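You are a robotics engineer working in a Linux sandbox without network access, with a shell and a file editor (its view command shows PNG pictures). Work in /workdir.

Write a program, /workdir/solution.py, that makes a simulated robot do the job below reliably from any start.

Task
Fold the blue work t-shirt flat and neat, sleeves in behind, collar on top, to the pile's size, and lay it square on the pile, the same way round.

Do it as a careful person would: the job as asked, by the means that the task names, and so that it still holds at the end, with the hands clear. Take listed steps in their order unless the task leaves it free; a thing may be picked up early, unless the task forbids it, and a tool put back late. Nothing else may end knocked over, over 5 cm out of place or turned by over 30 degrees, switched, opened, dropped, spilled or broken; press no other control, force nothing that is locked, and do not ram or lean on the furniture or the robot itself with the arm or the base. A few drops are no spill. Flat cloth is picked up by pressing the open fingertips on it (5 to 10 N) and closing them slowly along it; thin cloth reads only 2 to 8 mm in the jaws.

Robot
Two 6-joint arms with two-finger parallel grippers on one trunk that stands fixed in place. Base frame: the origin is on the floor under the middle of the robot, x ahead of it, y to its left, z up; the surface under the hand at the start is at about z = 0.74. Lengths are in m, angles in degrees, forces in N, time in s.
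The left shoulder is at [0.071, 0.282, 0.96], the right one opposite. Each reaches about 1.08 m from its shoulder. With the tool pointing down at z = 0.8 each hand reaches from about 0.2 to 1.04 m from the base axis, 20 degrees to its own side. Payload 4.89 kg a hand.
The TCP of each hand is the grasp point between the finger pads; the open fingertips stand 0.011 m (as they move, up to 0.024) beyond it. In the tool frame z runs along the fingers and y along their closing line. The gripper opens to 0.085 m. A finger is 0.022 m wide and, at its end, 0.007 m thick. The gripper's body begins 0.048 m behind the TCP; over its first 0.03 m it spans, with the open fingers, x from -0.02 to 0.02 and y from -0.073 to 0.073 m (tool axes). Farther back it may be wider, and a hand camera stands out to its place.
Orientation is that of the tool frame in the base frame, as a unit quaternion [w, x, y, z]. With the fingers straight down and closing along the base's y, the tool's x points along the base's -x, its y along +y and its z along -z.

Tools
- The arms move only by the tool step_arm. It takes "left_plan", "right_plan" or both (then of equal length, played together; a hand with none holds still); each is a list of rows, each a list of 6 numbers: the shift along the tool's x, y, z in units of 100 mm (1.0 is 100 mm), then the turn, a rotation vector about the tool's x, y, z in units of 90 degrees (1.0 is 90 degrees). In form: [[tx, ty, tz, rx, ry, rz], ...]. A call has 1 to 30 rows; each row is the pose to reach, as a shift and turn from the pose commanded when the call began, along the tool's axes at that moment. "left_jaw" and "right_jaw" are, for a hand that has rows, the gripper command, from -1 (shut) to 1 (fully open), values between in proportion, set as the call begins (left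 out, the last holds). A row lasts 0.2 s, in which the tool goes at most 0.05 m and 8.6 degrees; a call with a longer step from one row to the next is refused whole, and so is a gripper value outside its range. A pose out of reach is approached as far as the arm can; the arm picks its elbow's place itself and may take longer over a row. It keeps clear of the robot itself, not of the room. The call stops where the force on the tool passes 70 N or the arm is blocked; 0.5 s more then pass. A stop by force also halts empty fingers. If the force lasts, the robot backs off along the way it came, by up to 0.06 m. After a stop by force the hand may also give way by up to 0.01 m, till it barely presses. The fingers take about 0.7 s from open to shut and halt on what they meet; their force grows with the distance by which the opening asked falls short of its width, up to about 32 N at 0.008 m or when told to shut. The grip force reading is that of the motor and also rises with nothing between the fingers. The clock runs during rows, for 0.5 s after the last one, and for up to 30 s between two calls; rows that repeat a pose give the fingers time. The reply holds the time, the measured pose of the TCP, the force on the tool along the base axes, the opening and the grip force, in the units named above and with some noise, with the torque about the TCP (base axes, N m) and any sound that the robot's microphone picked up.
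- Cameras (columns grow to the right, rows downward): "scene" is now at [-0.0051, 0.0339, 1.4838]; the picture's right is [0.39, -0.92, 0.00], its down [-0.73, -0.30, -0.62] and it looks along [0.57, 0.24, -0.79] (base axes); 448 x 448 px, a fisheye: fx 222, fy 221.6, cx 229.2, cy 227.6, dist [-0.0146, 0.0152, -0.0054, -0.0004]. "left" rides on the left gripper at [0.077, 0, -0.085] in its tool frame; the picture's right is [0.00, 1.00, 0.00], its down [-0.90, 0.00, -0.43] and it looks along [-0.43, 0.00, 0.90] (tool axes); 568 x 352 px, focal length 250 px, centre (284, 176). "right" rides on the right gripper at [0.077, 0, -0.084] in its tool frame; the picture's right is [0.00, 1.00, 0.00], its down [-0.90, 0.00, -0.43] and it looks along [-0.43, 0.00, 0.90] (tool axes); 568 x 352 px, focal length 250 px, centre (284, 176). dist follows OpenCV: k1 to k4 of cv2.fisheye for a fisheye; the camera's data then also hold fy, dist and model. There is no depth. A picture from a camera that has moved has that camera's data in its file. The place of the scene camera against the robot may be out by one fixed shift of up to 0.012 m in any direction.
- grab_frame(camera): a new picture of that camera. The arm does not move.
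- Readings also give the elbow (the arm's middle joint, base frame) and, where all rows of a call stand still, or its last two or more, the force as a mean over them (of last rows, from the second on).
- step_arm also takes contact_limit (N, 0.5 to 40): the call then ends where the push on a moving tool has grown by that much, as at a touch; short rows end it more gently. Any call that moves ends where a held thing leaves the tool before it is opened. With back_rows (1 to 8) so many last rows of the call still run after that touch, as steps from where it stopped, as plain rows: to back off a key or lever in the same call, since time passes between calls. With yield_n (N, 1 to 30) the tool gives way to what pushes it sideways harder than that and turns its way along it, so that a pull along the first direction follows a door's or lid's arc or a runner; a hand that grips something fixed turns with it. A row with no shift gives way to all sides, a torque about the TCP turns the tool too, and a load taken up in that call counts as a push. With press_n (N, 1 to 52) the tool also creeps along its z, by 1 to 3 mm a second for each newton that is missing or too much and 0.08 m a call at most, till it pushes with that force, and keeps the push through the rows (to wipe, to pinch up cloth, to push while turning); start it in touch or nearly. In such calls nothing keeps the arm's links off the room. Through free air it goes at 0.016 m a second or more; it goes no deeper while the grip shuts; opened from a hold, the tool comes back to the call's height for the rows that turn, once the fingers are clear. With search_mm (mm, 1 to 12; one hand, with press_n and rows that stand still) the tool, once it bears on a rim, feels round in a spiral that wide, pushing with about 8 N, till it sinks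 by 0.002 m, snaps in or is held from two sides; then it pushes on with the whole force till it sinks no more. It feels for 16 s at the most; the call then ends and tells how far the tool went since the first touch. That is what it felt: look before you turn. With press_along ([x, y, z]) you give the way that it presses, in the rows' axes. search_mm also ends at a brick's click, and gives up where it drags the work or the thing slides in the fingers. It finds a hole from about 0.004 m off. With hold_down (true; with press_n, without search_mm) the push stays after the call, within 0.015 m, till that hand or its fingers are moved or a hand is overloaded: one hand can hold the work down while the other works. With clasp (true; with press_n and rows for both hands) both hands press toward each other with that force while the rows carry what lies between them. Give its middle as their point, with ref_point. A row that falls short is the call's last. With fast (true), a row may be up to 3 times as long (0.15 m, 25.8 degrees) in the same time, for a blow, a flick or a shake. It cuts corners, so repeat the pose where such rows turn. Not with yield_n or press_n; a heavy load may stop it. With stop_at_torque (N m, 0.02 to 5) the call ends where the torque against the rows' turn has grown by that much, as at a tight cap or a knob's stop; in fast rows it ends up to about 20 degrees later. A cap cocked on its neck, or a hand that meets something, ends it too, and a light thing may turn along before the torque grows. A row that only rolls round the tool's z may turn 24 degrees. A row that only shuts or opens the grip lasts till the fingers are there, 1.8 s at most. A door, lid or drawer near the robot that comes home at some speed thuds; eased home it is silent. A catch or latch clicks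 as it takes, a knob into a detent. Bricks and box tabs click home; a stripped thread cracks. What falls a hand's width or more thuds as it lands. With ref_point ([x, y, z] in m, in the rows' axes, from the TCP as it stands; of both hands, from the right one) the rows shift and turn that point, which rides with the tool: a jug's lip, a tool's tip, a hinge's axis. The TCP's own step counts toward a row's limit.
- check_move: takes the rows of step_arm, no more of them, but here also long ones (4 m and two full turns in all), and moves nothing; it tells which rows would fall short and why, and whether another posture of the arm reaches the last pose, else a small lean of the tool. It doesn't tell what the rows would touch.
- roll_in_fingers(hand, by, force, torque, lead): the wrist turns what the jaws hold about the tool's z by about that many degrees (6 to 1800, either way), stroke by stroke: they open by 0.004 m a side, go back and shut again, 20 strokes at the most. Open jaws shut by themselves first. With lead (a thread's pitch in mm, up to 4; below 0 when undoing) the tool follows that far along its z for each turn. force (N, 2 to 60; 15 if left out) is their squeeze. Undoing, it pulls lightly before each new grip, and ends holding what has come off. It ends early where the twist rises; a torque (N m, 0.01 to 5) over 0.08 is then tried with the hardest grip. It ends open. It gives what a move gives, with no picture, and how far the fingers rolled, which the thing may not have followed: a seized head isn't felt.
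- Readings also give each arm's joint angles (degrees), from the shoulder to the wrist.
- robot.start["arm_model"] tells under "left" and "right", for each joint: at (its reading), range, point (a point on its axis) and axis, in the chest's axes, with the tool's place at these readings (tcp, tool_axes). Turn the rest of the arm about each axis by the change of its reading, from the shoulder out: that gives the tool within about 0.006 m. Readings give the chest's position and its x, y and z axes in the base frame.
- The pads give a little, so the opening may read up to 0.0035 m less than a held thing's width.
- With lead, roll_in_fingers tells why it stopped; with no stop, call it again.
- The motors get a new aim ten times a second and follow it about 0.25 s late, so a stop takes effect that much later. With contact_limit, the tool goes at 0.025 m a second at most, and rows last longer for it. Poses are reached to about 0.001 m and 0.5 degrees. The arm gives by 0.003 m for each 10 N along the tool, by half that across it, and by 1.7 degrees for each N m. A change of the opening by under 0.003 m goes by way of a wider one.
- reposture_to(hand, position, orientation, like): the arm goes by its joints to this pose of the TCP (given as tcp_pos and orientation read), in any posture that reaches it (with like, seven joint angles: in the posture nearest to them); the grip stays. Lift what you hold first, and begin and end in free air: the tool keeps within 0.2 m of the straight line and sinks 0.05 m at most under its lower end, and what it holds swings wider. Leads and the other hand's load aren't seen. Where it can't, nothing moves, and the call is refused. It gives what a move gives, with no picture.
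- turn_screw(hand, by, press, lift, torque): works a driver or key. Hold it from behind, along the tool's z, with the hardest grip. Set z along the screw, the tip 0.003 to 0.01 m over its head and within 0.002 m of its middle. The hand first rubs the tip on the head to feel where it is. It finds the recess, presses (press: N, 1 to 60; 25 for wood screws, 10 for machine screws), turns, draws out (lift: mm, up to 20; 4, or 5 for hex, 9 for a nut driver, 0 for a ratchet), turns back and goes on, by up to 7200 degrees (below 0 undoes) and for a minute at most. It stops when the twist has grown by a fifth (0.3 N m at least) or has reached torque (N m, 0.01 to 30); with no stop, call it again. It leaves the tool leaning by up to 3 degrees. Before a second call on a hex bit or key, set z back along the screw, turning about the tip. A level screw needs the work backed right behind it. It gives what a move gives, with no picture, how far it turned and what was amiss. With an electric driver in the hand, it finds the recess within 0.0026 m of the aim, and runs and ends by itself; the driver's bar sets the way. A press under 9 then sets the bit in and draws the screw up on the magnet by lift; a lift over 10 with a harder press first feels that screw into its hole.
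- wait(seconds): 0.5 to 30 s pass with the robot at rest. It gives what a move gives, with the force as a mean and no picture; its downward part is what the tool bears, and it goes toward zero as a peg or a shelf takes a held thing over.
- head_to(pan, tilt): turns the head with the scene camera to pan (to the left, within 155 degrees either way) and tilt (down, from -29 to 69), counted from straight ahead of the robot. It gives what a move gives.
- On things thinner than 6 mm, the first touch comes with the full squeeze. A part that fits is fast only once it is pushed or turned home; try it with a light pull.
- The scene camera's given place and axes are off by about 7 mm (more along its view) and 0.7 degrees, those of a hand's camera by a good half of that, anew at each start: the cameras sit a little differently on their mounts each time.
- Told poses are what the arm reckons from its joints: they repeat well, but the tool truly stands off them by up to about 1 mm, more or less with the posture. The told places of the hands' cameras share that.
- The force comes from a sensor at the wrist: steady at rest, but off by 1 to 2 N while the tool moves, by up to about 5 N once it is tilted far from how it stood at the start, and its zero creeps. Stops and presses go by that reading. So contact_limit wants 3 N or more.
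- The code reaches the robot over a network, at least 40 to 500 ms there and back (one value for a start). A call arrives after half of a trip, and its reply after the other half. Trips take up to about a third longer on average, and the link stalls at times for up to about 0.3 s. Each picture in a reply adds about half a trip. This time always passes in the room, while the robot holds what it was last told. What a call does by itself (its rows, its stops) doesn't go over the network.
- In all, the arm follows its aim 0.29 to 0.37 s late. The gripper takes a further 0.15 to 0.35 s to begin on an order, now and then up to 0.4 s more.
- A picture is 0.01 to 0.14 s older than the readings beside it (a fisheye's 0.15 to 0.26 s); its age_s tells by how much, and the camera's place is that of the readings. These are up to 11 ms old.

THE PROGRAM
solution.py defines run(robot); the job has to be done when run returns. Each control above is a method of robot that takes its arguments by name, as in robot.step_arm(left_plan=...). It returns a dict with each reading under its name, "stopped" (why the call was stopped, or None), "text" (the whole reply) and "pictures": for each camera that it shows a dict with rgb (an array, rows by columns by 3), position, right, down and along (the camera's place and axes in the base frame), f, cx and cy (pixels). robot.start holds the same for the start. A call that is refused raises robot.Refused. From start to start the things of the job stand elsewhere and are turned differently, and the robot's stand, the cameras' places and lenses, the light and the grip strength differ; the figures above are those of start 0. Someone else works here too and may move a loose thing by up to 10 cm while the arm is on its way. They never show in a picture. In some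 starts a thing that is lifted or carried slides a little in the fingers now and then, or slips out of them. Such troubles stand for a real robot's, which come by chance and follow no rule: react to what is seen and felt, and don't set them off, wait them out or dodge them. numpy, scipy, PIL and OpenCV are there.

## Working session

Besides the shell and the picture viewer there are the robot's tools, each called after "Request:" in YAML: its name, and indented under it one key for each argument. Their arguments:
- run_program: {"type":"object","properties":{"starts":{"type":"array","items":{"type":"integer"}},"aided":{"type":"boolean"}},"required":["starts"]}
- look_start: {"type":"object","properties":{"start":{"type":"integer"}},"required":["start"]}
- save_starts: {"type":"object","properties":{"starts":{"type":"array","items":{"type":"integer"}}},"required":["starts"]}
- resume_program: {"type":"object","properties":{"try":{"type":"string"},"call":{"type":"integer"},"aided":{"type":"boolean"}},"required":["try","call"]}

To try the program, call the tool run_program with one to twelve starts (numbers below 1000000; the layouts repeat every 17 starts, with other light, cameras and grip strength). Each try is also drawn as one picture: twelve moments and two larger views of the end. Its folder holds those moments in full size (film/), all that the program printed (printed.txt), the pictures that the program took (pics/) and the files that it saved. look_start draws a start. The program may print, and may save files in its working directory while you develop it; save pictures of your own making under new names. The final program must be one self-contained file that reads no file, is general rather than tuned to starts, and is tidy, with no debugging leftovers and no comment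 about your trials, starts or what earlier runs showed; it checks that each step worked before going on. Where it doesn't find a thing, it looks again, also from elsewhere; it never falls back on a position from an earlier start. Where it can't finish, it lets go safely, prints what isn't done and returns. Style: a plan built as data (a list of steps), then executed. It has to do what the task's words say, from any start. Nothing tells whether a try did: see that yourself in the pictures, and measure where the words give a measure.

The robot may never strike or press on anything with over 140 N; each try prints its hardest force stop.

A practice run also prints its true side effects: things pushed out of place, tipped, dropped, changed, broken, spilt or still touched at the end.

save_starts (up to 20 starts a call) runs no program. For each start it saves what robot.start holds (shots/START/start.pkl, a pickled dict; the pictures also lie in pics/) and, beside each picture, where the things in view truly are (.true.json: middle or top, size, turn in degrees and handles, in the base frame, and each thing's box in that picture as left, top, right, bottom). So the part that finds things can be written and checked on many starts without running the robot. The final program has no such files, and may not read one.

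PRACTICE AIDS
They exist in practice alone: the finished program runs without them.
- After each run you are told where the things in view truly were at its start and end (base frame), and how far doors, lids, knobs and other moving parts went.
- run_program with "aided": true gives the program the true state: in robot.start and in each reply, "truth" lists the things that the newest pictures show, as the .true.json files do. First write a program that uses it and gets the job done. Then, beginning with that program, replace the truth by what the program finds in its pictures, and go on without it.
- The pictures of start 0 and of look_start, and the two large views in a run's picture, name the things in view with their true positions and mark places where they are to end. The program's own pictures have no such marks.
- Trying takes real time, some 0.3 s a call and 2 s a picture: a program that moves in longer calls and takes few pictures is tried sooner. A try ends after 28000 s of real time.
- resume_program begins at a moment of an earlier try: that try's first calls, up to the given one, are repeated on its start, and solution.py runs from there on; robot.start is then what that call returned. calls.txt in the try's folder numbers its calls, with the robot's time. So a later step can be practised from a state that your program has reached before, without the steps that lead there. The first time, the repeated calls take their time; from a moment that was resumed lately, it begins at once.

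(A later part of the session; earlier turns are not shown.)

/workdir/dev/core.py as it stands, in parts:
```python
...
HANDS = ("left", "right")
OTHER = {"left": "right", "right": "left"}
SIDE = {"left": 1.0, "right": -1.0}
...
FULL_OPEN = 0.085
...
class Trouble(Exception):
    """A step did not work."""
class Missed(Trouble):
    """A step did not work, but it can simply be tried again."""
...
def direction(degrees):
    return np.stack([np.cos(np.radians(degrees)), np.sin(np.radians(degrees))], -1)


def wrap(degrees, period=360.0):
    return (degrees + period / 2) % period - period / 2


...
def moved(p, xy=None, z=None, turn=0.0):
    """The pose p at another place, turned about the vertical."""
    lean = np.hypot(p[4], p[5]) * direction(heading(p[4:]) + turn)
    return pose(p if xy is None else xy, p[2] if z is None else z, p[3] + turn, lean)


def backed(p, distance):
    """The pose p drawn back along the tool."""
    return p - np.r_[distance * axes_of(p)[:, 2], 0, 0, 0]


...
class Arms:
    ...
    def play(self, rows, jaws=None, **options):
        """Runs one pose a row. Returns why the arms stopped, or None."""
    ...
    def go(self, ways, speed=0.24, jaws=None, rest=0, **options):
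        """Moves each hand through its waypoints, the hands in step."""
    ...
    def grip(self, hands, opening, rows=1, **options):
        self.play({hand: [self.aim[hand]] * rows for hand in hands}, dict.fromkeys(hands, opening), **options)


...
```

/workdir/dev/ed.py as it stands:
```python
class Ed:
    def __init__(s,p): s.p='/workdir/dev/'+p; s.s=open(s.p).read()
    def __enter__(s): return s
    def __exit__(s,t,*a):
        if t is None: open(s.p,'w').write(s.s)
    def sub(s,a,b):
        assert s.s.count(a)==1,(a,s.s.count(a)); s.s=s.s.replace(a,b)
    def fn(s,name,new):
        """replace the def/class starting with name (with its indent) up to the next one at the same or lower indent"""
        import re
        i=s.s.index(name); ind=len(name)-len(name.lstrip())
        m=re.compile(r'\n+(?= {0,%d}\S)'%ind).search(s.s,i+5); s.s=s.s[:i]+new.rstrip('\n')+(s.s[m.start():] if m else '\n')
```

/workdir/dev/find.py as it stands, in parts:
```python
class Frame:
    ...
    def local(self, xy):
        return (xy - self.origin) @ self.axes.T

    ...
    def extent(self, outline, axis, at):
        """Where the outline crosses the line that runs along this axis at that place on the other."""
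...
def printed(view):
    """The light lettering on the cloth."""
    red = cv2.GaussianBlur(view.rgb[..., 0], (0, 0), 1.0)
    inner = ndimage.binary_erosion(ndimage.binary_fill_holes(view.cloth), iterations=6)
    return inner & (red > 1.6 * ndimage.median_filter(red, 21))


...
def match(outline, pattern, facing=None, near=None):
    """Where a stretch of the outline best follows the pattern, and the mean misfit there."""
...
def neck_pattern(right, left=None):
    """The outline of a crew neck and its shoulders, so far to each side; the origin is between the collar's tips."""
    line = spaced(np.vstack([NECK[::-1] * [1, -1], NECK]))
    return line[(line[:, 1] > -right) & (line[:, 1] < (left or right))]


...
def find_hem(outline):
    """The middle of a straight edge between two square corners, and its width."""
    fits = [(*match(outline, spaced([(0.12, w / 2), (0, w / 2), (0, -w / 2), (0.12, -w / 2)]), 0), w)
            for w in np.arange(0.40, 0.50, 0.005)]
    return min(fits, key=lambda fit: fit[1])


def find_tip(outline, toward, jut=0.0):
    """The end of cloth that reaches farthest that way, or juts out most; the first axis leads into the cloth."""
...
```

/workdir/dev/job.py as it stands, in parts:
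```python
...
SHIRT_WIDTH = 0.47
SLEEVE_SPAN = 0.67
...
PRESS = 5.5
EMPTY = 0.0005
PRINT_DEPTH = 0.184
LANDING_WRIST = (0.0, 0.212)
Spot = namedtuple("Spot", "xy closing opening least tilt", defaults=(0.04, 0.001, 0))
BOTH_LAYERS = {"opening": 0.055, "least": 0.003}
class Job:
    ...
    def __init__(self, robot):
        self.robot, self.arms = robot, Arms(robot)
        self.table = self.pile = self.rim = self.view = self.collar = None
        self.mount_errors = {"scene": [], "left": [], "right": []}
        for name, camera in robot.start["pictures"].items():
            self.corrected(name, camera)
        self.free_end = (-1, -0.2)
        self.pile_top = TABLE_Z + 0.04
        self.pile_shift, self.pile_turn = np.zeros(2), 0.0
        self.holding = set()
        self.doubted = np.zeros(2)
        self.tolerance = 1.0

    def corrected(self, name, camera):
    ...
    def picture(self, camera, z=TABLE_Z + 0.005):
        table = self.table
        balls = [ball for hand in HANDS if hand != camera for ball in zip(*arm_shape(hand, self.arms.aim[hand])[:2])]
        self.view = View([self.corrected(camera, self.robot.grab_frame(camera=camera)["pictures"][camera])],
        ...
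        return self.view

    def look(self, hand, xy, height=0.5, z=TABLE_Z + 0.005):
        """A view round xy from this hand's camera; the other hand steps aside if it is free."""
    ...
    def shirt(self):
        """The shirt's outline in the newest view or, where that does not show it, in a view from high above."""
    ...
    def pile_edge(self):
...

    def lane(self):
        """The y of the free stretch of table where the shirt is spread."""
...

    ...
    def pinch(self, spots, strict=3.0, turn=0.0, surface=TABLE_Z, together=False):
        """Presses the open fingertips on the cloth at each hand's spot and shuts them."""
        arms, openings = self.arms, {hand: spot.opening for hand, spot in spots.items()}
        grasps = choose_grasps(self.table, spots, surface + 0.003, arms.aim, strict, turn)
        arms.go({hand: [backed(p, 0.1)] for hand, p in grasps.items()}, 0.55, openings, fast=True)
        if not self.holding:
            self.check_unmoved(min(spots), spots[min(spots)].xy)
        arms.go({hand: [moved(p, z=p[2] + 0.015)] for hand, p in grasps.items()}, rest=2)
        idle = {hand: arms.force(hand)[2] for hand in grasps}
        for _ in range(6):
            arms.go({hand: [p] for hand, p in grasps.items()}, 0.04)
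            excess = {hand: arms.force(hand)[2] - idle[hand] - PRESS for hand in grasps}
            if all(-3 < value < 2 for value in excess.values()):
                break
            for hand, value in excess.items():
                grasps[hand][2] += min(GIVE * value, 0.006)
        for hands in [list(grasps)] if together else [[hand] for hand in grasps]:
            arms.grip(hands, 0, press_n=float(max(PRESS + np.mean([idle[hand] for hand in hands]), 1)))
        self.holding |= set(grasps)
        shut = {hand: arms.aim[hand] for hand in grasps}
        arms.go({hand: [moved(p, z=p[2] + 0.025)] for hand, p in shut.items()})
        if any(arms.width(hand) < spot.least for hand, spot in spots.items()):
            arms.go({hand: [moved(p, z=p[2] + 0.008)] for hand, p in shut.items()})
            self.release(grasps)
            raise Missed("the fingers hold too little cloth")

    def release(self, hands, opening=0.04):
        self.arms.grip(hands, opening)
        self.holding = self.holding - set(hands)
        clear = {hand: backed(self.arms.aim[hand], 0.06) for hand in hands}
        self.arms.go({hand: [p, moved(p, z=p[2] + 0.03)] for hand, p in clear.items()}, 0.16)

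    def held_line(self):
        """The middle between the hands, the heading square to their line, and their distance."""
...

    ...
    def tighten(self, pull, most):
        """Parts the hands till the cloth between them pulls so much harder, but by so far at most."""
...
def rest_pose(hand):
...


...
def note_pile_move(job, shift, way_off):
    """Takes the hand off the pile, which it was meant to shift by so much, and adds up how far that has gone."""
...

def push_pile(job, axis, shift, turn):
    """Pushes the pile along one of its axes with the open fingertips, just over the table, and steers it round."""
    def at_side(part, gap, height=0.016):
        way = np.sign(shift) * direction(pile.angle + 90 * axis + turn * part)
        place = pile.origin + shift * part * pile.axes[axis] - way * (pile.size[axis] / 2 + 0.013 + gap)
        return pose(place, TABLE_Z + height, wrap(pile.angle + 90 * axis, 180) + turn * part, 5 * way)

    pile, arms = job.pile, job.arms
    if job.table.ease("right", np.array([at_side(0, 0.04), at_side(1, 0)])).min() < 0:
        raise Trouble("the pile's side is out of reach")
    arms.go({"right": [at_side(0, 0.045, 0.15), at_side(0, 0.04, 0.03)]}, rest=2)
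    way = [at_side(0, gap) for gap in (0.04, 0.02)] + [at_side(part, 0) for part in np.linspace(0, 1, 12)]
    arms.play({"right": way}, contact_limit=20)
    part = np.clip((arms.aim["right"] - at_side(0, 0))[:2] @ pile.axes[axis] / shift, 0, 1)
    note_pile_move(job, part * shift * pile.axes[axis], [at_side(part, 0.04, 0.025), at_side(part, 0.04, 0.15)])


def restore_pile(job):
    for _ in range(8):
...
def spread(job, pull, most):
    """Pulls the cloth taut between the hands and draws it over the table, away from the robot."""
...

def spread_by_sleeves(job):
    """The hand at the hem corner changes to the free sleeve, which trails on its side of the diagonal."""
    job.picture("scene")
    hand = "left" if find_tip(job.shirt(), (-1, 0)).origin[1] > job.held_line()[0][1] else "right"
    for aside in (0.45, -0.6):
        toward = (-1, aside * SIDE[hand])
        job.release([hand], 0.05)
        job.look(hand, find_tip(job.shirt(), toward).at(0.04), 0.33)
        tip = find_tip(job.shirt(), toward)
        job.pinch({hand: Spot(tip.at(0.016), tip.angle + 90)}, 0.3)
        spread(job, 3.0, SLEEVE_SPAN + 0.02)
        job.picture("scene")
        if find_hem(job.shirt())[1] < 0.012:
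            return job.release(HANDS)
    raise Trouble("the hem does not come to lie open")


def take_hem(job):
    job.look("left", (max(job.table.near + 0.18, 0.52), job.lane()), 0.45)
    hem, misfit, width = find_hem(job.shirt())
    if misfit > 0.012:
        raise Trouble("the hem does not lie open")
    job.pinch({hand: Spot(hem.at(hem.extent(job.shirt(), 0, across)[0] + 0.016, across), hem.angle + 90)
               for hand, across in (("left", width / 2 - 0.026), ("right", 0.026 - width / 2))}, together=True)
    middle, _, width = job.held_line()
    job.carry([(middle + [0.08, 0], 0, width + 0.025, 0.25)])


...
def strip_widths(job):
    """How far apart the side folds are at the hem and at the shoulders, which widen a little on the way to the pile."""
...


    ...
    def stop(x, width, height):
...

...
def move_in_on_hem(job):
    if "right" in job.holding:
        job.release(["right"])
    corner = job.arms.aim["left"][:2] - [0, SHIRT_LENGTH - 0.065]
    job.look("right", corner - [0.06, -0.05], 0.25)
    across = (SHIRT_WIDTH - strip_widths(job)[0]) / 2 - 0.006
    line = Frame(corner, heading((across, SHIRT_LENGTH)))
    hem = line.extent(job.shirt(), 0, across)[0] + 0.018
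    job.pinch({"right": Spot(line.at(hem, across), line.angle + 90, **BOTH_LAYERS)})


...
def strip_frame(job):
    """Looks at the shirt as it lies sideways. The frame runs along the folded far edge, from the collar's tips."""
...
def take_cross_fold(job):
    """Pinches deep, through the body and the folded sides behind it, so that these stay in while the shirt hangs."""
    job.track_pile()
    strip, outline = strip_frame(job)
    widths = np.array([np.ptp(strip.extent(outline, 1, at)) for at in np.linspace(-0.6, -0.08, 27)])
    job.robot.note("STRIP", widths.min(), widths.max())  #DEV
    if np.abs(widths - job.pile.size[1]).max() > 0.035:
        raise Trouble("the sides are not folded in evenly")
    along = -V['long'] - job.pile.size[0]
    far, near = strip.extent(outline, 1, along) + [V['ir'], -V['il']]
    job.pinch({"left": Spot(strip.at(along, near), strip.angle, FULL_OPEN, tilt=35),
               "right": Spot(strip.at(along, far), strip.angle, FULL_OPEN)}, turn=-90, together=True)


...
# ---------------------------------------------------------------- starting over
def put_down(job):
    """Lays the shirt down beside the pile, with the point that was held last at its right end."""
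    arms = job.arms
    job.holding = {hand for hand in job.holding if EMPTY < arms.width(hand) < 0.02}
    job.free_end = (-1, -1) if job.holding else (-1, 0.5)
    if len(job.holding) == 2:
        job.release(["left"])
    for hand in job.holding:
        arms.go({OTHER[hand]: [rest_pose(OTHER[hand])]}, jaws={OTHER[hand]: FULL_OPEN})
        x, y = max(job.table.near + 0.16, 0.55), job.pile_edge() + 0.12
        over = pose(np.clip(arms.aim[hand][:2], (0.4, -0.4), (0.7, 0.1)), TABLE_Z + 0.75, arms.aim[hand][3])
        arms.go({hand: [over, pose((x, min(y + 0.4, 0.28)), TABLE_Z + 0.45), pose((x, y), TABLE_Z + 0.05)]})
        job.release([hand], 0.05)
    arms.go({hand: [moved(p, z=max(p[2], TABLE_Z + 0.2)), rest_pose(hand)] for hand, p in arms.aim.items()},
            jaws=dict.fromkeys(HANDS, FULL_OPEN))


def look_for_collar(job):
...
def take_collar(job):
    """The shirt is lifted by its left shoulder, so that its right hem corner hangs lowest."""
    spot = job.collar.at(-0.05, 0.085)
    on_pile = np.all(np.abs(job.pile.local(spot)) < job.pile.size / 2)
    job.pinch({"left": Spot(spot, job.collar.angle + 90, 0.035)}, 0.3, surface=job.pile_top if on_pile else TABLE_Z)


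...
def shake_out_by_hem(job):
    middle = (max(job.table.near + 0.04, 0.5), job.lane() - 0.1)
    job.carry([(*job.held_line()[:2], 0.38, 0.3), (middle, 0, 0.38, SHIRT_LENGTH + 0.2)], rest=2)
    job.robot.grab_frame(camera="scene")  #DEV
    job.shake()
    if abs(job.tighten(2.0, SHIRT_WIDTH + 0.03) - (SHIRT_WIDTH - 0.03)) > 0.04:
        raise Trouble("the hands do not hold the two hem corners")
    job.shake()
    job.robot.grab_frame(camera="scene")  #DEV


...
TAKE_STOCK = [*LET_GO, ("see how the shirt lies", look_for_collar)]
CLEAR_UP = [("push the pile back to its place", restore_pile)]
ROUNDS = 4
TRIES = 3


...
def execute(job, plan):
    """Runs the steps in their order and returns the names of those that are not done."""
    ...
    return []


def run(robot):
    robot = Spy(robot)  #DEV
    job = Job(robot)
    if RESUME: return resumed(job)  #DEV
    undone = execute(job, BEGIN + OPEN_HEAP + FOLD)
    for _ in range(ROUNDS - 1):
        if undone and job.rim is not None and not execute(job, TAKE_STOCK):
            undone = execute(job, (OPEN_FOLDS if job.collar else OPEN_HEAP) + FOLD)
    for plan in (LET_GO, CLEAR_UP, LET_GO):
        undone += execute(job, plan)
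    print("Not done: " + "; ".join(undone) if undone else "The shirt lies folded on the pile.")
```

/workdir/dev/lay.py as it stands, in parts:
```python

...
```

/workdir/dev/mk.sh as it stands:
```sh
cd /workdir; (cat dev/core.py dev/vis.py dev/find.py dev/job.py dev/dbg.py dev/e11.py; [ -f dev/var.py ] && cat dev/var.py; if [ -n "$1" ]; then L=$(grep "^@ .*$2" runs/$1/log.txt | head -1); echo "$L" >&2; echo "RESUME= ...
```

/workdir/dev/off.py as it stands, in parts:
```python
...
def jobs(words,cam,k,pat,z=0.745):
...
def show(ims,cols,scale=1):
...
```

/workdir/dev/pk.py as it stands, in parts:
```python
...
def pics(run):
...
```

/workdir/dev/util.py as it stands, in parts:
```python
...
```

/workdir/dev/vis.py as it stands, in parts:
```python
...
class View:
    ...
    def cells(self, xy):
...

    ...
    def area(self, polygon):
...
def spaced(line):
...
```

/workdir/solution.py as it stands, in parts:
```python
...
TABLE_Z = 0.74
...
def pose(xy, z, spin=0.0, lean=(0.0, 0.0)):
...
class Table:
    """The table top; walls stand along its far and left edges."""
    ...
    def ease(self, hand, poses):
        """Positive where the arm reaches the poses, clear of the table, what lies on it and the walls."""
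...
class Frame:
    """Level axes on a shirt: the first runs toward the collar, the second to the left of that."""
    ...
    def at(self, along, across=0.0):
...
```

View /tmp/a.png

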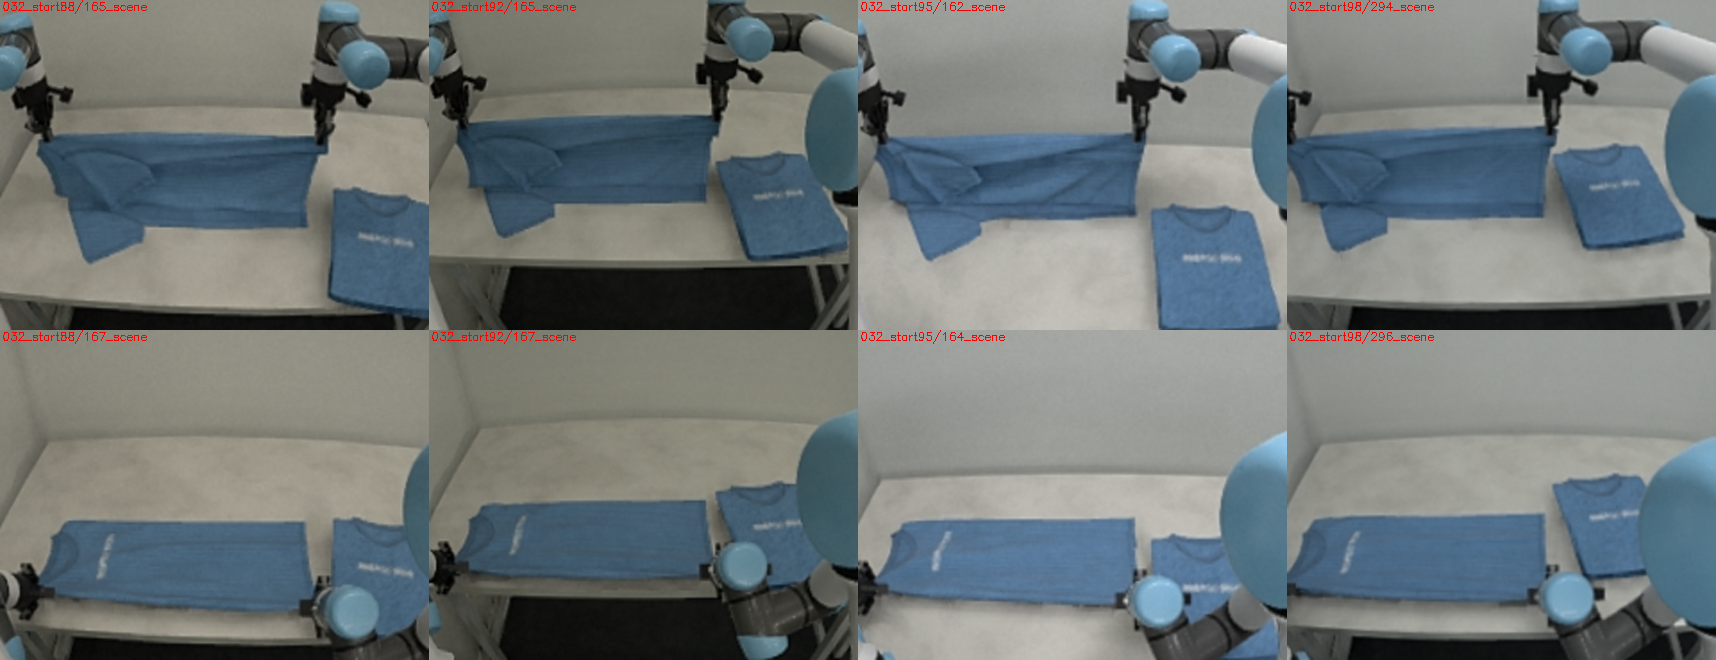

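```bash
cd /workdir; cat dev/off.py; cat > /tmp/s.py <<'E'
import sys; sys.path.insert(0,'/workdir/dev')
from off import *
for words in ("pinch the second","pinch the cross"):
  R=[]
  for j in jobs(words,"l","*","032_*",0.748):
    j.look=lambda *a,**k:j.view
    try:
        s,o=strip_frame(j)
        P=s.local(j.view.xy[printed(j.view)&j.view.area(o)])
        if len(P)<40: continue
        c=np.percentile(P,[3,97],axis=0).mean(0)
        neck,m=match(o,neck_pattern(0.11))
        r=[s.local(neck.origin)[1],c[1],*[s.extent(o,1,a)[1] for a in (-.07,-.184,-.28,-.364,-.48,-.6)],*[s.extent(o,1,a)[0] for a in (-.07,-.364,-.6)]]
    except Trouble: continue
    if s.local(o)[:,0].min()>-.62: continue
    R.append(r); print(j.name[9:12],np.round(np.array(r)*1000).astype(int))
  print(np.round(np.median(R,0)*1000))
E
python3 /tmp/s.py
```

```text
# offline helpers: rebuild a job's view from a logged picture
import sys,re,glob,os; sys.path.insert(0,'/workdir'); sys.path.insert(0,'/workdir/dev')
import numpy as np, cv2
from PIL import Image
from util import loadpic
from pk import pics
import solution as S
from solution import *
def state(run,n):
    st=None
    for l in open(f'/workdir/runs/{run}/log.txt'):
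        if l.startswith('@') and int(l.split()[1])<n: st=eval(l.split(' ',2)[2])
    return st
def jobs(words,cam,k,pat,z=0.745):
    for r in sorted(sum([glob.glob('/workdir/runs/'+p) for p in pat.split()],[])):
        r=os.path.basename(r)
        L=[(n,f) for s,c,n,f in pics(r) if words in s and c[0]==cam]
        for n,f in (L if k=='*' else L[k:k+1 or None]):
            st=state(r,n)
            j=Job.__new__(Job); T,P=st[1],st[2]; j.table=Table(*T); j.pile=Frame(P[:2],P[2],np.array(P[3:5]))
            j.cam=c=loadpic('/workdir/'+f)
            if len(st)>4 and cam!='s': c['position']=c['position']+st[4]['left' if cam=='l' else 'right']@np.array([c['right'],c['down'],c['along']])
            j.view=View([j.cam],(T[0]-0.06,T[2]),(T[1]+0.03,T[3]+0.03),z); j.name=f[5:-4].replace('pics/','')
            yield j
def show(ims,cols,scale=1):
    h=max(i.shape[0] for i in ims); w=max(i.shape[1] for i in ims); out=[]
    for i in ims:
        i=np.asarray(i,float)
        if i.ndim==2: i=np.dstack([i]*3)
        o=np.zeros((h,w,3),np.uint8); o[:i.shape[0],:i.shape[1]]=np.clip(i[::-1,::-1]*230,0,255); out.append(o)
    while len(out)%cols: out.append(0*out[0])
    o=np.vstack([np.hstack(out[k:k+cols]) for k in range(0,len(out),cols)])
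    Image.fromarray(cv2.resize(o,None,fx=scale,fy=scale,interpolation=cv2.INTER_AREA if scale<1 else cv2.INTER_CUBIC)).save('/tmp/a.png')
100 [126 120 350 419 417 345 356 355  12   1  -3]
100 [124 118 360 413 411 350 339 323   3   1  -3]
100 [122 121 359 416 412 364 363 361   4   1  -2]
101 [116 114 302 319 321 317 313 315  -7   2  -3]
86/ [122 117 349 375 371 362 361 352  -2   2  -3]
88/ [121 114 343 358 352 348 349 336  -7   1  -2]
90/ [124 119 351 431 416 347 350 353  14   0  -1]
90/ [140 111 331 429 407 348 343 339  11   0   0]
90/ [147 109 310 422 396 343 334 327  10  -2   3]
90/ [117 100 325 413 401 324 307 292  -7   1  -5]
90/ [121 117 355 421 405 361 361 358  -4   3  -2]
92/ [120 115 305 322 325 320 309 320   0   2  -3]
92/ [134 120 316 331 329 309 307 314   3   2  -3]
94/ [111 109 310 333 330 319 313 310  -1   2  -2]
95/ [115 108 345 409 400 362 362 360  -3   2  -2]
95/ [123 116 353 418 414 347 358 363   4   2  -2]
98/ [119 112 348 370 364 353 348 331   0   0  -2]
99/ [129 121 356 422 420 352 348 359  18   0  -3]
99/ [134 123 359 413 413 366 367 357  -5  -1  -3]
[122. 116. 348. 413. 401. 348. 348. 339.   0.   1.  -2.]
100 [135 119 255 258 259 265 268 278   5   0   1]
100 [136 125 261 263 263 269 275 286   3   2  -4]
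100 [284 144 126 245 266 270 280 205 -41 -20 -18]
100 [136 130 258 261 264 268 273 283   1   0   1]
86/ [141 124 265 265 268 271 275 281   3  -2   1]
88/ [135 120 261 261 263 267 276 286  -5   2  -3]
88/ [ 26 147 154 263 267 268 273 203 -21 -26 -21]
90/ [131 103 258 263 265 268 277 288  -2   0   0]
90/ [127 121 257 262 263 268 272 277   3   3  -3]
92/ [135 122 265 268 268 269 277 281  -3  -1   1]
92/ [144 123 261 262 265 270 275 281   5   0  -1]
94/ [127 114 259 262 263 266 274 282   2   1   0]
95/ [136 114 264 263 263 267 271 281   4   0  -2]
95/ [131 122 256 260 261 265 270 284   1   2  -1]
98/ [138 126 266 274 273 275 280 284   4   2  -2]
99/ [140 125 262 266 264 268 278 288   3   1  -3]
99/ [ 27 140 136 258 265 268 281 200 -17 -22 -16]
99/ [146 132 265 267 268 270 276 281  -3   2  -3]
[136. 124. 260. 262. 264. 268. 275. 281.   1.   0.  -2.]
```

```bash
cd /workdir; grep -h "^PILE\|^## bring\|^## push" runs/032_start86/log.txt | cut -c1-80; cat runs/032_start86/printed.txt | tail -8; python3 - <<'E'
from solution import *
T=Table(.42,1.17,-.79,.61)
for ang in (-10,0,10):
  for x in (.52,.54,.56,.58,.60,.62):
    pile=Frame((x,-.403),ang,np.array([.36,.275])); way=pile.axes[0]
    print(ang,x,[[round(float(T.ease('right',pose(pile.at(-.193-g),TABLE_Z+.016,ang,l*way))),3) for g in (.04,.025)] for l in (5,0)])
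E
cat dev/m11.py | head -90
```

```text
## bring the pile within reach of both hands
PILE [ 0.758 -0.478] -1.9663751321088925 0.00019067795
PILE [ 0.576 -0.406] -1.9663751321088925 0.0007930715
PILE [ 0.576 -0.406] -1.9663751321088925 0.00073824916
PILE [ 0.575 -0.382] 0.033624867891107524 0.0063587152
## bring the pile within reach of both hands
## bring the pile within reach of both hands
## push the pile back to its place
{'force': ('check the folded', 'tol')}
Could not check the folded shirt: it overhangs
Could not spread the shirt from its collar: the hands do not hold a shoulder and the opposite hem corner
Could not spread the shirt by its diagonal: stopped in row 2 (right hand): the held thing left the tool; the commanded pose is now the measured one
Could not push the pile back to its place: the pile's side is out of reach
Not done: spread the shirt by its diagonal; spread the shirt by its sleeves; pinch the hem; lay the shirt out face up; pinch the shoulder on the first fold line; turn the shirt sideways; pinch the hem on the first fold line; fold the first side in behind; pinch the second fold line; fold the second side in behind; pinch the cross fold; fold the shirt onto the pile; check the folded shirt; push the pile back to its place
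-10 0.52 [[-0.082, -0.066], [-0.057, -0.041]]
-10 0.54 [[-0.059, -0.043], [-0.035, -0.019]]
-10 0.56 [[-0.037, -0.021], [-0.013, 0.002]]
-10 0.58 [[-0.015, 0.001], [0.008, 0.013]]
-10 0.6 [[0.007, 0.013], [0.013, 0.013]]
-10 0.62 [[0.013, 0.013], [0.013, 0.013]]
0 0.52 [[-0.095, -0.078], [-0.068, -0.051]]
0 0.54 [[-0.072, -0.055], [-0.045, -0.029]]
0 0.56 [[-0.049, -0.032], [-0.023, -0.007]]
0 0.58 [[-0.026, -0.009], [-0.001, 0.013]]
0 0.6 [[-0.004, 0.013], [0.013, 0.013]]
0 0.62 [[0.013, 0.013], [0.013, 0.013]]
10 0.52 [[-0.089, -0.072], [-0.063, -0.047]]
10 0.54 [[-0.066, -0.049], [-0.041, -0.025]]
10 0.56 [[-0.043, -0.027], [-0.019, -0.003]]
10 0.58 [[-0.021, -0.005], [0.003, 0.013]]
10 0.6 [[0.001, 0.013], [0.013, 0.013]]
10 0.62 [[0.013, 0.013], [0.013, 0.013]]
import sys,json,os,time,traceback; sys.path.insert(0,'/workdir/dev'); os.chdir('/tmp')
os.environ['OMP_NUM_THREADS']=os.environ['OPENBLAS_NUM_THREADS']='1'
from mock import *
exec(open('/workdir/dev/lay.py').read())
HALF=np.vstack([[(0,0.235),(0.385,0.235),(0.37,0.275),(0.51,0.335)],S.NECK[::-1]+[0.66,0]])
SH=np.vstack([HALF*[1,-1],HALF[::-1]])
def ring(P): P=np.array(P,float); return S.spaced(np.vstack([P,P[:1]]))
def one(n):
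    import io,contextlib; out=io.StringIO()
    with contextlib.redirect_stdout(out):
        tr=json.load(open(f'/workdir/shots/{n}/pics/000_scene.true.json'))['things']; _,_,x0,yl=LAY[n]; x0+=(x0-.2)*.05; S.refine_table=lambda v,t:S.Table(x0,x0+.75,yl-1.385,yl)
        p=max((t for t in tr if t['name'].startswith('folded')),key=lambda t:t['centre'][2])
        m=Mock(n); m.table=S.Table(x0,x0+.75,yl-1.4,yl); job=S.Job(m); st={}
        st['pile']=S.Frame(p['centre'][:2],p['yaw']+90,np.array([.36,.276]))
        S.find_table=lambda *a:m.table; S.find_pile=lambda v:st['pile']; S.find_rim=lambda *a:0; S.find_again=lambda *a:(st['pile'],0); m.note=lambda *a:a[0]=='TILT' and print('  ',*a); mt=S.match; S.match=lambda o,p,f=None,n=None:mt(o,p,f)
        class V: 
            seen=cloth=np.ones((9,9),bool); xy=np.zeros((9,9,2)); z=0; area=lambda s,o:s.seen
        def pic(*a,**k): job.view=V(); return job.view
        job.picture=pic; S.printed=lambda v:v.seen; job.shirt=lambda:st['o']; job.loose_cloth=lambda:step is not S.look_for_collar
        A=np.array(tr[0]['own_corners'][0][:2]); st['o']=ring([A,A+[.2,-.15],A+[.2,.05]])
        job.arms.force=lambda h:np.array([*S.direction(job.held_line()[1]+90)*-S.SIDE[h]*max(job.held_line()[2]-(.76 if step is S.spread_diagonal else .66 if step in(S.spread_by_sleeves,S.spread_from_collar) else .41 if step is S.shake_out_by_hem else .62),0)*60,7*(job.arms.aim[h][2]<(.812 if step is S.take_collar else .77))])
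        sp=S.spread
        def spread(job,*a):
            sp(job,*a); c,_,w=job.held_line(); f=max(x0+.12,.46)
            if step is S.spread_from_collar: st['o']=ring([c+[0,-.34],c+[0,.34],[c[0]-.39,c[1]-.12]])
            elif 'w' not in st: st['o']=ring([c+[0,-.35],c+[0,.35],[f+.05,c[1]+.12]]); st['w']=.64
            else: st['o']=ring([c+[0,-.235],c+[0,.235],[f,c[1]+.235],[f,c[1]-.235]])
            return w
        S.spread=spread
        lk=job.look
        def look(*a):
            if step in (S.spread_diagonal,S.spread_from_collar): c=job.arms.aim['left'][:2]; st['o']=ring([c+[0,-.47],c+[.1,0],c-[.1,0]])
            return lk(*a)
        job.look=look
        rel=job.release
        def release(*a,**k): st['h']={h:job.arms.aim[h].copy() for h in S.HANDS}; rel(*a,**k)
        job.release=release
        cg=S.choose_grasps
        def choose(*a,**k):
            return cg(*a,**k)
        S.choose_grasps=choose
        def put(ang,lo,hi,slack=0,off=.12):
            F=S.Frame(st['h']['right'][:2],ang); P=ring(SH); P[:,1]=np.clip(P[:,1],lo,hi)
            st['o']=ring(F.origin+(P+[-.016-slack,off])@F.axes)
        if hasattr(S,'push_pile'):
            pp=S.push_pile
            def push(job,axis,shift,turn):
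                P=st['pile']; st['pile']=S.Frame(P.origin+shift*P.axes[axis],P.angle+turn,P.size); pp(job,axis,shift,turn); print('   push',axis,round(shift,3))
            S.push_pile=push
            sl=S.slide_pile
            def slide(job,shift,turn):
                P=st['pile']; st['pile']=S.Frame(P.origin+shift,P.angle+turn,P.size); print('   slide',shift.round(2),turn); sl(job,shift,turn)
            S.slide_pile=slide
        tp=S.touch_pile
        def touch(job,h): tp(job,h); job.arms.go({'right':[S.moved(job.arms.aim['right'],z=.789)]})
        S.touch_pile=touch
        tr0=job.arms.trace
        def trc(ways):
            paths,strain=tr0(ways)
            if step is S.lay_on_pile and len(paths)==2 and len(ways['left'])>2:
                P=paths; dev=[]
                if 'r' not in st: st['r']={h:S.axes_of(job.arms.aim[h]).T@S.unit(job.arms.aim['left'][:3]-job.arms.aim['right'][:3]) for h in P}; st['g']={h:S.axes_of(job.arms.aim[h]).T@[0,0,-.024] for h in P}
                g={h:P[h][:,:3]+S.axes_of(P[h])@st['g'][h] for h in P}; L=S.unit(g['left']-g['right'])
                print('   dev',*[int(np.degrees(np.arccos(np.clip(np.sum(S.axes_of(P[h])@st['r'][h]*L,-1),-1,1))).max()) for h in S.HANDS],round(strain,3) or '')
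            return paths,strain
        job.arms.trace=trc
        print('layout',n); t=time.time()
        for name,step,*_ in S.BEGIN+S.OPEN_HEAP+S.FOLD[:-1]+S.TAKE_STOCK+S.OPEN_FOLDS+S.FOLD[:4]+S.LET_GO+S.CLEAR_UP+S.LET_GO:
            try: step(job)
            except Exception as e:
                print('   FAIL',name,repr(e),[f.lineno for f in traceback.extract_tb(e.__traceback__)][1:]); break
            if step is S.lay_face_up: put(0,-1,1,job.arms.aim['right'][2]-.79,.21)
            if step is S.lay_sideways: st['h']=dict(job.arms.aim); put(82,-.22,1,0,.21)
            if step is S.fold_first_side: print('   lean1',*[np.round(p[4:]) for p in st['h'].values()])
            if step is S.fold_first_side: put(90,-.135,1)
            if step is S.fold_second_side: st['h']['right'][0]+=.27; st['h']['right'][1]+=.012; put(90,-.135,.14)
        print('   calls',m.n,round(m.st['time']),'cpu',round(time.time()-t,1))
from multiprocessing import Pool
with Pool(4,maxtasksperchild=1) as P:
    for o in P.imap(one,[int(a) for a in sys.argv[1:]] or range(17)): print(o,end='')
```

```bash
cd /workdir; cat > /tmp/s.py <<'E'
import sys; sys.path.insert(0,'/workdir/dev')
from off import *
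ims=[]
for r in sorted(glob.glob('/workdir/runs/032_*')+glob.glob('/workdir/runs/031_*')):
  r=os.path.basename(r); out=[]
  for k,j in enumerate(jobs("by its sleeves","s","*",r,0.745)):
    j.holding=set(HANDS)
    try: o=j.shirt()
    except Trouble: continue
    h,m,w=find_hem(o); out.append((round(m,4),round(w,3)))
    if r[9:] in ('94','101') and k:
        im=j.view.rgb.copy(); c=np.round(j.view.cells(h.origin+spaced([(0.12, w / 2), (0, w / 2), (0, -w / 2), (0.12, -w / 2)])@h.axes)).astype(int).clip(0,300000)
        c=c[(c<im.shape[:2]).all(1)]; im[c[:,0],c[:,1]]=[1,0,0]; ims.append(im)
  print(r,[(float(a),float(b)) for a,b in out])
show(ims,3,1)
E
rm -f /tmp/a.png; python3 /tmp/s.py
```

```text
031_start218 []
031_start221 [(0.0212, 0.475), (0.0056, 0.47)]
031_start223 [(0.0195, 0.44), (0.007, 0.45)]
031_start225 [(0.0196, 0.455), (0.0068, 0.46), (0.0218, 0.495), (0.0304, 0.495), (0.0147, 0.415), (0.0147, 0.415)]
031_start227 [(0.0206, 0.465), (0.0061, 0.465)]
031_start229 [(0.0197, 0.455), (0.0052, 0.455)]
031_start232 [(0.0196, 0.45), (0.0019, 0.475), (0.0246, 0.43), (0.0376, 0.4), (0.0121, 0.455)]
031_start233 [(0.0206, 0.455), (0.0028, 0.47)]
032_start100 [(0.0205, 0.47), (0.0051, 0.46), (0.0222, 0.4), (0.0087, 0.455)]
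032_start101 [(0.0207, 0.455), (0.0081, 0.46), (0.0207, 0.465), (0.016, 0.425), (0.0371, 0.495), (0.0377, 0.495)]
032_start86 [(0.0214, 0.465), (0.0022, 0.475)]
032_start88 [(0.0211, 0.46), (0.0027, 0.475)]
032_start90 [(0.0203, 0.47), (0.0097, 0.44)]
032_start92 [(0.0205, 0.465), (0.0058, 0.46)]
032_start94 [(0.0208, 0.46), (0.0035, 0.465), (0.0214, 0.445), (0.0081, 0.425), (0.0351, 0.4)]
032_start95 [(0.02, 0.46), (0.0065, 0.455)]
032_start98 [(0.0209, 0.465), (0.0045, 0.475), (0.0177, 0.475), (0.0074, 0.465)]
032_start99 [(0.0193, 0.475), (0.004, 0.475)]
```

View /tmp/a.png

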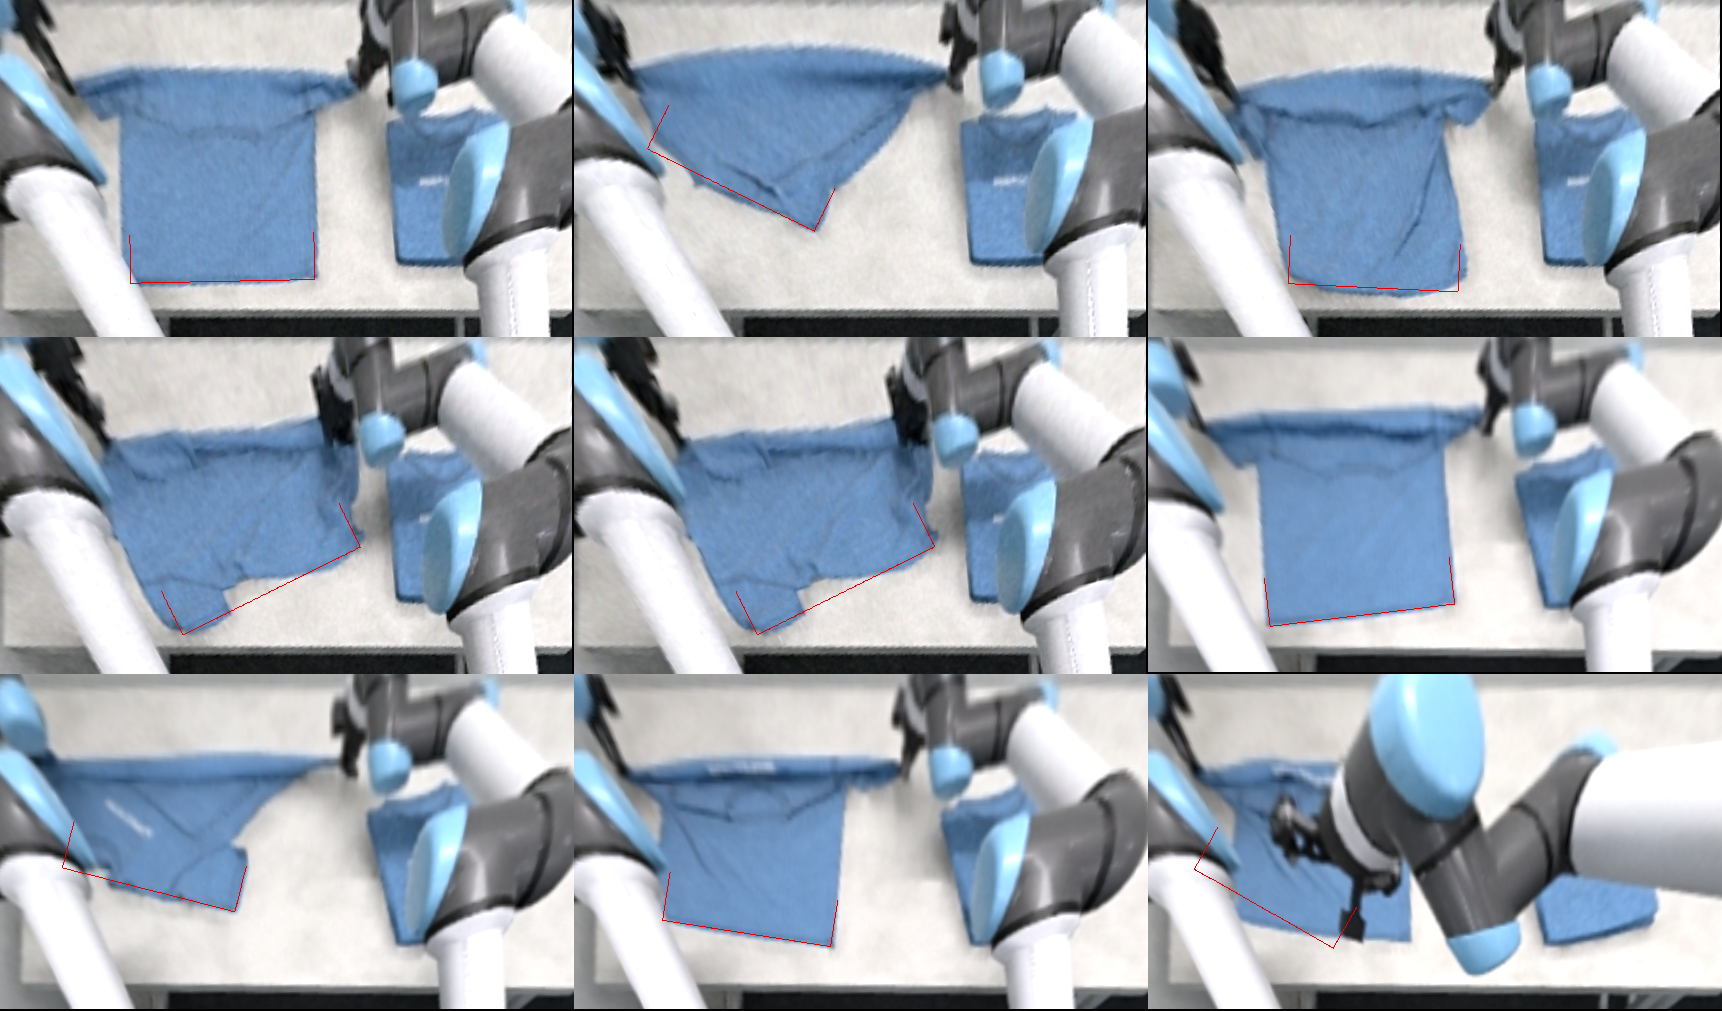

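```bash
cd /workdir/dev; python3 - <<'E'
from ed import Ed
with Ed('job.py') as e:
    e.sub("        self.tolerance = 1.0\n","        self.misses = 0\n        self.tolerance = 1.0\n")
    e.sub('''        """Presses the open fingertips on the cloth at each hand's spot and shuts them."""
        arms, openings = self.arms, {hand: spot.opening for hand, spot in spots.items()}
''','''        """Presses the open fingertips on the cloth at each hand's spot and shuts them; from wider after a miss."""
        arms = self.arms
        openings = {hand: min(spot.opening + 0.012 * (self.misses % TRIES), FULL_OPEN) for hand, spot in spots.items()}
        spots = {hand: spot._replace(opening=openings[hand]) for hand, spot in spots.items()}
''')
    e.sub('''            self.release(grasps)
            raise Missed("the fingers hold too little cloth")
''','''            self.release(grasps)
            self.misses += 1
            raise Missed("the fingers hold too little cloth")
        self.misses = 0
''')
    e.sub("TRIES = 3\n","")
    e.sub("EMPTY = 0.0005\n","EMPTY = 0.0005\nTRIES = 3\nHEM_MISFIT = 0.017\n")
    e.fn("def push_pile",'''def push_pile(job, axis, shift, turn):
    """Pushes the pile along one of its axes with the open fingertips, just over the table, and steers it round."""
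    def at_side(part, gap, height=0.016):
        way = np.sign(shift) * direction(pile.angle + 90 * axis + turn * part)
        place = pile.origin + shift * part * pile.axes[axis] - way * (pile.size[axis] / 2 + 0.013 + gap)
        return pose(place, TABLE_Z + height, wrap(pile.angle + 90 * axis, 180) + turn * part, (5 - 100 * gap) * way)

    pile, arms = job.pile, job.arms
    gaps = [gap for gap in (0.02, 0.03, 0.04) if job.table.ease("right", at_side(0, gap)) > 0]
    if not gaps or job.table.ease("right", at_side(1, 0)) < 0:
        raise Trouble("the pile's side is out of reach")
    gap = max(gaps)
    arms.go({"right": [at_side(0, gap, 0.15), at_side(0, gap, 0.03)]}, rest=2)
    way = [at_side(0, gap), at_side(0, gap / 2), *(at_side(part, 0) for part in np.linspace(0, 1, 12))]
    arms.play({"right": way}, contact_limit=20)
    part = np.clip((arms.aim["right"] - at_side(0, 0))[:2] @ pile.axes[axis] / shift, 0, 1)
    note_pile_move(job, part * shift * pile.axes[axis], [at_side(part, gap, 0.025), at_side(part, gap, 0.15)])
''')
    e.fn("def spread_by_sleeves",'''def look_at_hem(job, hand):
    job.look(hand, (max(job.table.near + 0.18, 0.52), job.lane()), 0.45)
    return find_hem(job.shirt())


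def spread_by_sleeves(job):
    """The hand at the hem corner changes to the free sleeve, which trails on its side of the diagonal."""
    job.picture("scene")
    hand = "left" if find_tip(job.shirt(), (-1, 0)).origin[1] > job.held_line()[0][1] else "right"
    hand = min(set(HANDS) - job.holding, default=hand)
    job.release({hand} & job.holding, 0.05)
    for aside in (0.45, -0.6):
        toward = (-1, aside * SIDE[hand])
        job.look(hand, find_tip(job.shirt(), toward).at(0.04), 0.33)
        tip = find_tip(job.shirt(), toward)
        job.pinch({hand: Spot(tip.at(0.016), tip.angle + 90)}, 0.3)
        spread(job, 3.0, SLEEVE_SPAN + 0.02)
        job.release([hand])
        if look_at_hem(job, hand)[1] < HEM_MISFIT:
            return job.release([OTHER[hand]])
    raise Trouble("the hem does not come to lie open")
''')
    e.sub('''    job.look("left", (max(job.table.near + 0.18, 0.52), job.lane()), 0.45)
    hem, misfit, width = find_hem(job.shirt())
    if misfit > 0.012:''','''    hem, misfit, width = look_at_hem(job, "left")
    if misfit > HEM_MISFIT:''')
    e.sub("job.release({hand} & job.holding, 0.05)","job.release([hand], 0.05)")
    e.sub('''        self.arms.grip(hands, opening)
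        self.holding = self.holding - set(hands)
        clear = {hand: backed(self.arms.aim[hand], 0.06) for hand in hands}
        self.arms.go({hand: [p, moved(p, z=p[2] + 0.03)] for hand, p in clear.items()}, 0.16)
''','''        clear = {hand: backed(self.arms.aim[hand], 0.06) for hand in hands if hand in self.holding}
        if clear:
            self.arms.grip(clear, opening)
            self.holding = self.holding - set(clear)
            self.arms.go({hand: [p, moved(p, z=p[2] + 0.03)] for hand, p in clear.items()}, 0.16)
''')
    e.sub('''    if "right" in job.holding:
        job.release(["right"])
    corner''','''    job.release(["right"])
    corner''')
    e.sub("strip_widths(job)[0]) / 2 - 0.006","strip_widths(job)[0]) / 2 - V['hem']")
    e.sub('FULL_OPEN, tilt=35),','FULL_OPEN, 0.005, tilt=35),')
    e.sub('strip.angle, FULL_OPEN)}, turn=-90','strip.angle, FULL_OPEN, 0.005)}, turn=-90')
    e.sub("job.collar.at(-0.05, 0.085)","job.collar.at(-0.037, 0.085)")
    e.sub("job.collar.angle + 90, 0.035)","job.collar.angle + 90, 0.025)")
    e.sub("if abs(job.tighten(2.0, SHIRT_WIDTH + 0.03) - (SHIRT_WIDTH - 0.03)) > 0.04:","if not -0.11 < job.tighten(2.0, SHIRT_WIDTH + 0.04) - SHIRT_WIDTH < 0.025:")
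    e.sub("0.38, 0.3), (middle, 0, 0.38,","0.35, 0.3), (middle, 0, 0.35,")
    e.fn("def put_down",'''def put_down(job):
    """Lays the shirt down beside the pile, with the point that was held last at its right end."""
    arms = job.arms
    job.holding = {hand for hand in job.holding if EMPTY < arms.width(hand) < 0.02}
    job.free_end = (-0.3, -1) if job.holding else (-1, 0.5)
    if len(job.holding) == 2:
        job.release(["right"])
    for hand in job.holding:
        arms.go({OTHER[hand]: [rest_pose(OTHER[hand])]}, jaws={OTHER[hand]: FULL_OPEN})
        x, y, held = np.clip(job.table.near + 0.24, 0.55, 0.78), job.pile_edge() + 0.12, arms.aim[hand]
        stops = [(*np.clip(held[:2], (0.45, -0.3), (0.7, 0.2)), 0.7), (min(x, 0.72), min(y + 0.3, 0.1), 0.82),
                 (x, min(y + 0.4, 0.22), 0.45), (x, y, 0.05)]
        arms.go({hand: [pose(stop, TABLE_Z + stop[2], held[3]) for stop in stops]})
        job.release([hand], 0.05)
    arms.go({hand: [moved(p, z=max(p[2], TABLE_Z + 0.2)), rest_pose(hand)] for hand, p in arms.aim.items()},
            jaws=dict.fromkeys(HANDS, FULL_OPEN))
''')
    e.sub("ROUNDS = 4\n","ROUNDS = 10\nLAST_ROUND_S = 1500\n")
    e.sub("        if undone and job.rim is not None and not execute(job, TAKE_STOCK):","        if undone and job.rim is not None and job.arms.now[\"time\"] < LAST_ROUND_S and not execute(job, TAKE_STOCK):")
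E
cd ..; cat > dev/var.py <<'E'
V=dict(pull=1.5,il=0.063,ir=0.068,add=0.005,end=0.032,taper=[-.002,-.011],lean1=30,off=.53,far=.04,over=.225,mid=(.17,.12),roll=(0,0),aside=.006,long=.008,hem=.021)
VARS={}
ROUNDS=3
E
sh dev/mk.sh; python3 dev/m11.py | grep -v -E "lean1|calls|TILT|dev" | tr '\n' ' ' | sed 's/layout/\nL/g; s/  */ /g'
```

```text
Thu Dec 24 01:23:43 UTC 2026

L 0 slide [-0.14 0.05] 0 FAIL pinch the cross fold Missed('the fingers hold too little cloth') [1117, 712] 
L 1 slide [-0.15 0.11] 0 FAIL pinch the cross fold Missed('the fingers hold too little cloth') [1117, 712] 
L 2 slide [0.1 0.12] 0 FAIL pinch the cross fold Missed('the fingers hold too little cloth') [1117, 712] 
L 3 slide [-0.14 0.05] 0 FAIL pinch the cross fold Missed('the fingers hold too little cloth') [1117, 712] 
L 4 slide [-0.15 -0.04] 0 FAIL pinch the cross fold Missed('the fingers hold too little cloth') [1117, 712] 
L 5 slide [0.05 0.01] 0 FAIL pinch the cross fold Missed('the fingers hold too little cloth') [1117, 712] 
L 6 slide [0.07 0.03] 0 FAIL pinch the cross fold Missed('the fingers hold too little cloth') [1117, 712] 
L 7 slide [-0.16 0.1 ] 0 FAIL pinch the cross fold Missed('the fingers hold too little cloth') [1117, 712] 
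L 8 slide [-0.15 -0.27] 10 FAIL pinch the cross fold Missed('the fingers hold too little cloth') [1117, 712] 
L 9 slide [-0.09 -0.01] 0 FAIL pinch the cross fold Missed('the fingers hold too little cloth') [1117, 712] 
L 10 slide [ 0.08 -0. ] 0 FAIL pinch the cross fold Missed('the fingers hold too little cloth') [1117, 712] 
L 11 FAIL pinch the cross fold Missed('the fingers hold too little cloth') [1117, 712] 
L 12 slide [-0.07 0.02] 0 FAIL pinch the cross fold Missed('the fingers hold too little cloth') [1117, 712] 
L 13 slide [-0.04 0.05] 0 FAIL pinch the cross fold Missed('the fingers hold too little cloth') [1117, 712] 
L 14 slide [0.09 0.16] 10 FAIL pinch the cross fold Missed('the fingers hold too little cloth') [1117, 712] 
L 15 slide [0.07 0.02] 0 FAIL pinch the cross fold Missed('the fingers hold too little cloth') [1117, 712] 
L 16 slide [-0.12 -0.13] 0 FAIL pinch the cross fold Missed('the fingers hold too little cloth') [1117, 712] 
```

```bash
cd /workdir; grep -n "004" dev/mock.py; sed -i 's/0\.004/0.006/; s/,\.004)/,.006)/' dev/mock.py; sed -i 's/S.TAKE_STOCK+S.OPEN_FOLDS+S.FOLD\[:4\]+S.LET_GO+/S.TAKE_STOCK+S.OPEN_FOLDS+S.LET_GO+S.OPEN_FOLDS+S.FOLD[:1]+S.LET_GO+S.OPEN_FOLDS+S.FOLD[:4]+S.LET_GO+/' dev/m11.py;  python3 dev/m11.py | grep -v -E "lean1|calls|TILT|dev" | tr '\n' ' ' | sed 's/layout/\nL/g; s/  */ /g'
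```

```text
L 0 slide [-0.14 0.05] 0 FAIL pinch the cross fold Missed('the fingers hold too little cloth') [1117, 712] 
L 1 slide [-0.15 0.11] 0 FAIL pinch the cross fold Missed('the fingers hold too little cloth') [1117, 712] 
L 2 slide [0.1 0.12] 0 FAIL pinch the cross fold Missed('the fingers hold too little cloth') [1117, 712] 
L 3 slide [-0.14 0.05] 0 FAIL pinch the cross fold Missed('the fingers hold too little cloth') [1117, 712] 
L 4 slide [-0.15 -0.04] 0 FAIL pinch the cross fold Missed('the fingers hold too little cloth') [1117, 712] 
L 5 slide [0.05 0.01] 0 FAIL pinch the cross fold Missed('the fingers hold too little cloth') [1117, 712] 
L 6 slide [0.07 0.03] 0 FAIL pinch the cross fold Missed('the fingers hold too little cloth') [1117, 712] 
L 7 slide [-0.16 0.1 ] 0 FAIL pinch the cross fold Missed('the fingers hold too little cloth') [1117, 712] 
L 8 slide [-0.15 -0.27] 10 FAIL pinch the cross fold Missed('the fingers hold too little cloth') [1117, 712] 
L 9 slide [-0.09 -0.01] 0 FAIL pinch the cross fold Missed('the fingers hold too little cloth') [1117, 712] 
L 10 slide [ 0.08 -0. ] 0 FAIL pinch the cross fold Missed('the fingers hold too little cloth') [1117, 712] 
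L 11 FAIL pinch the cross fold Missed('the fingers hold too little cloth') [1117, 712] 
L 12 slide [-0.07 0.02] 0 FAIL pinch the cross fold Missed('the fingers hold too little cloth') [1117, 712] 
L 13 slide [-0.04 0.05] 0 FAIL pinch the cross fold Missed('the fingers hold too little cloth') [1117, 712] 
L 14 slide [0.09 0.16] 10 FAIL pinch the cross fold Missed('the fingers hold too little cloth') [1117, 712] 
L 15 slide [0.07 0.02] 0 FAIL pinch the cross fold Missed('the fingers hold too little cloth') [1117, 712] 
L 16 slide [-0.12 -0.13] 0 FAIL pinch the cross fold Missed('the fingers hold too little cloth') [1117, 712] 
```

```bash
cd /workdir; grep -n "width" dev/mock.py
```

```text
20:                    if h+'_jaw' in k: s.st[h+'_width']=max(0.003,(k[h+'_jaw']+1)/2*0.085)
```

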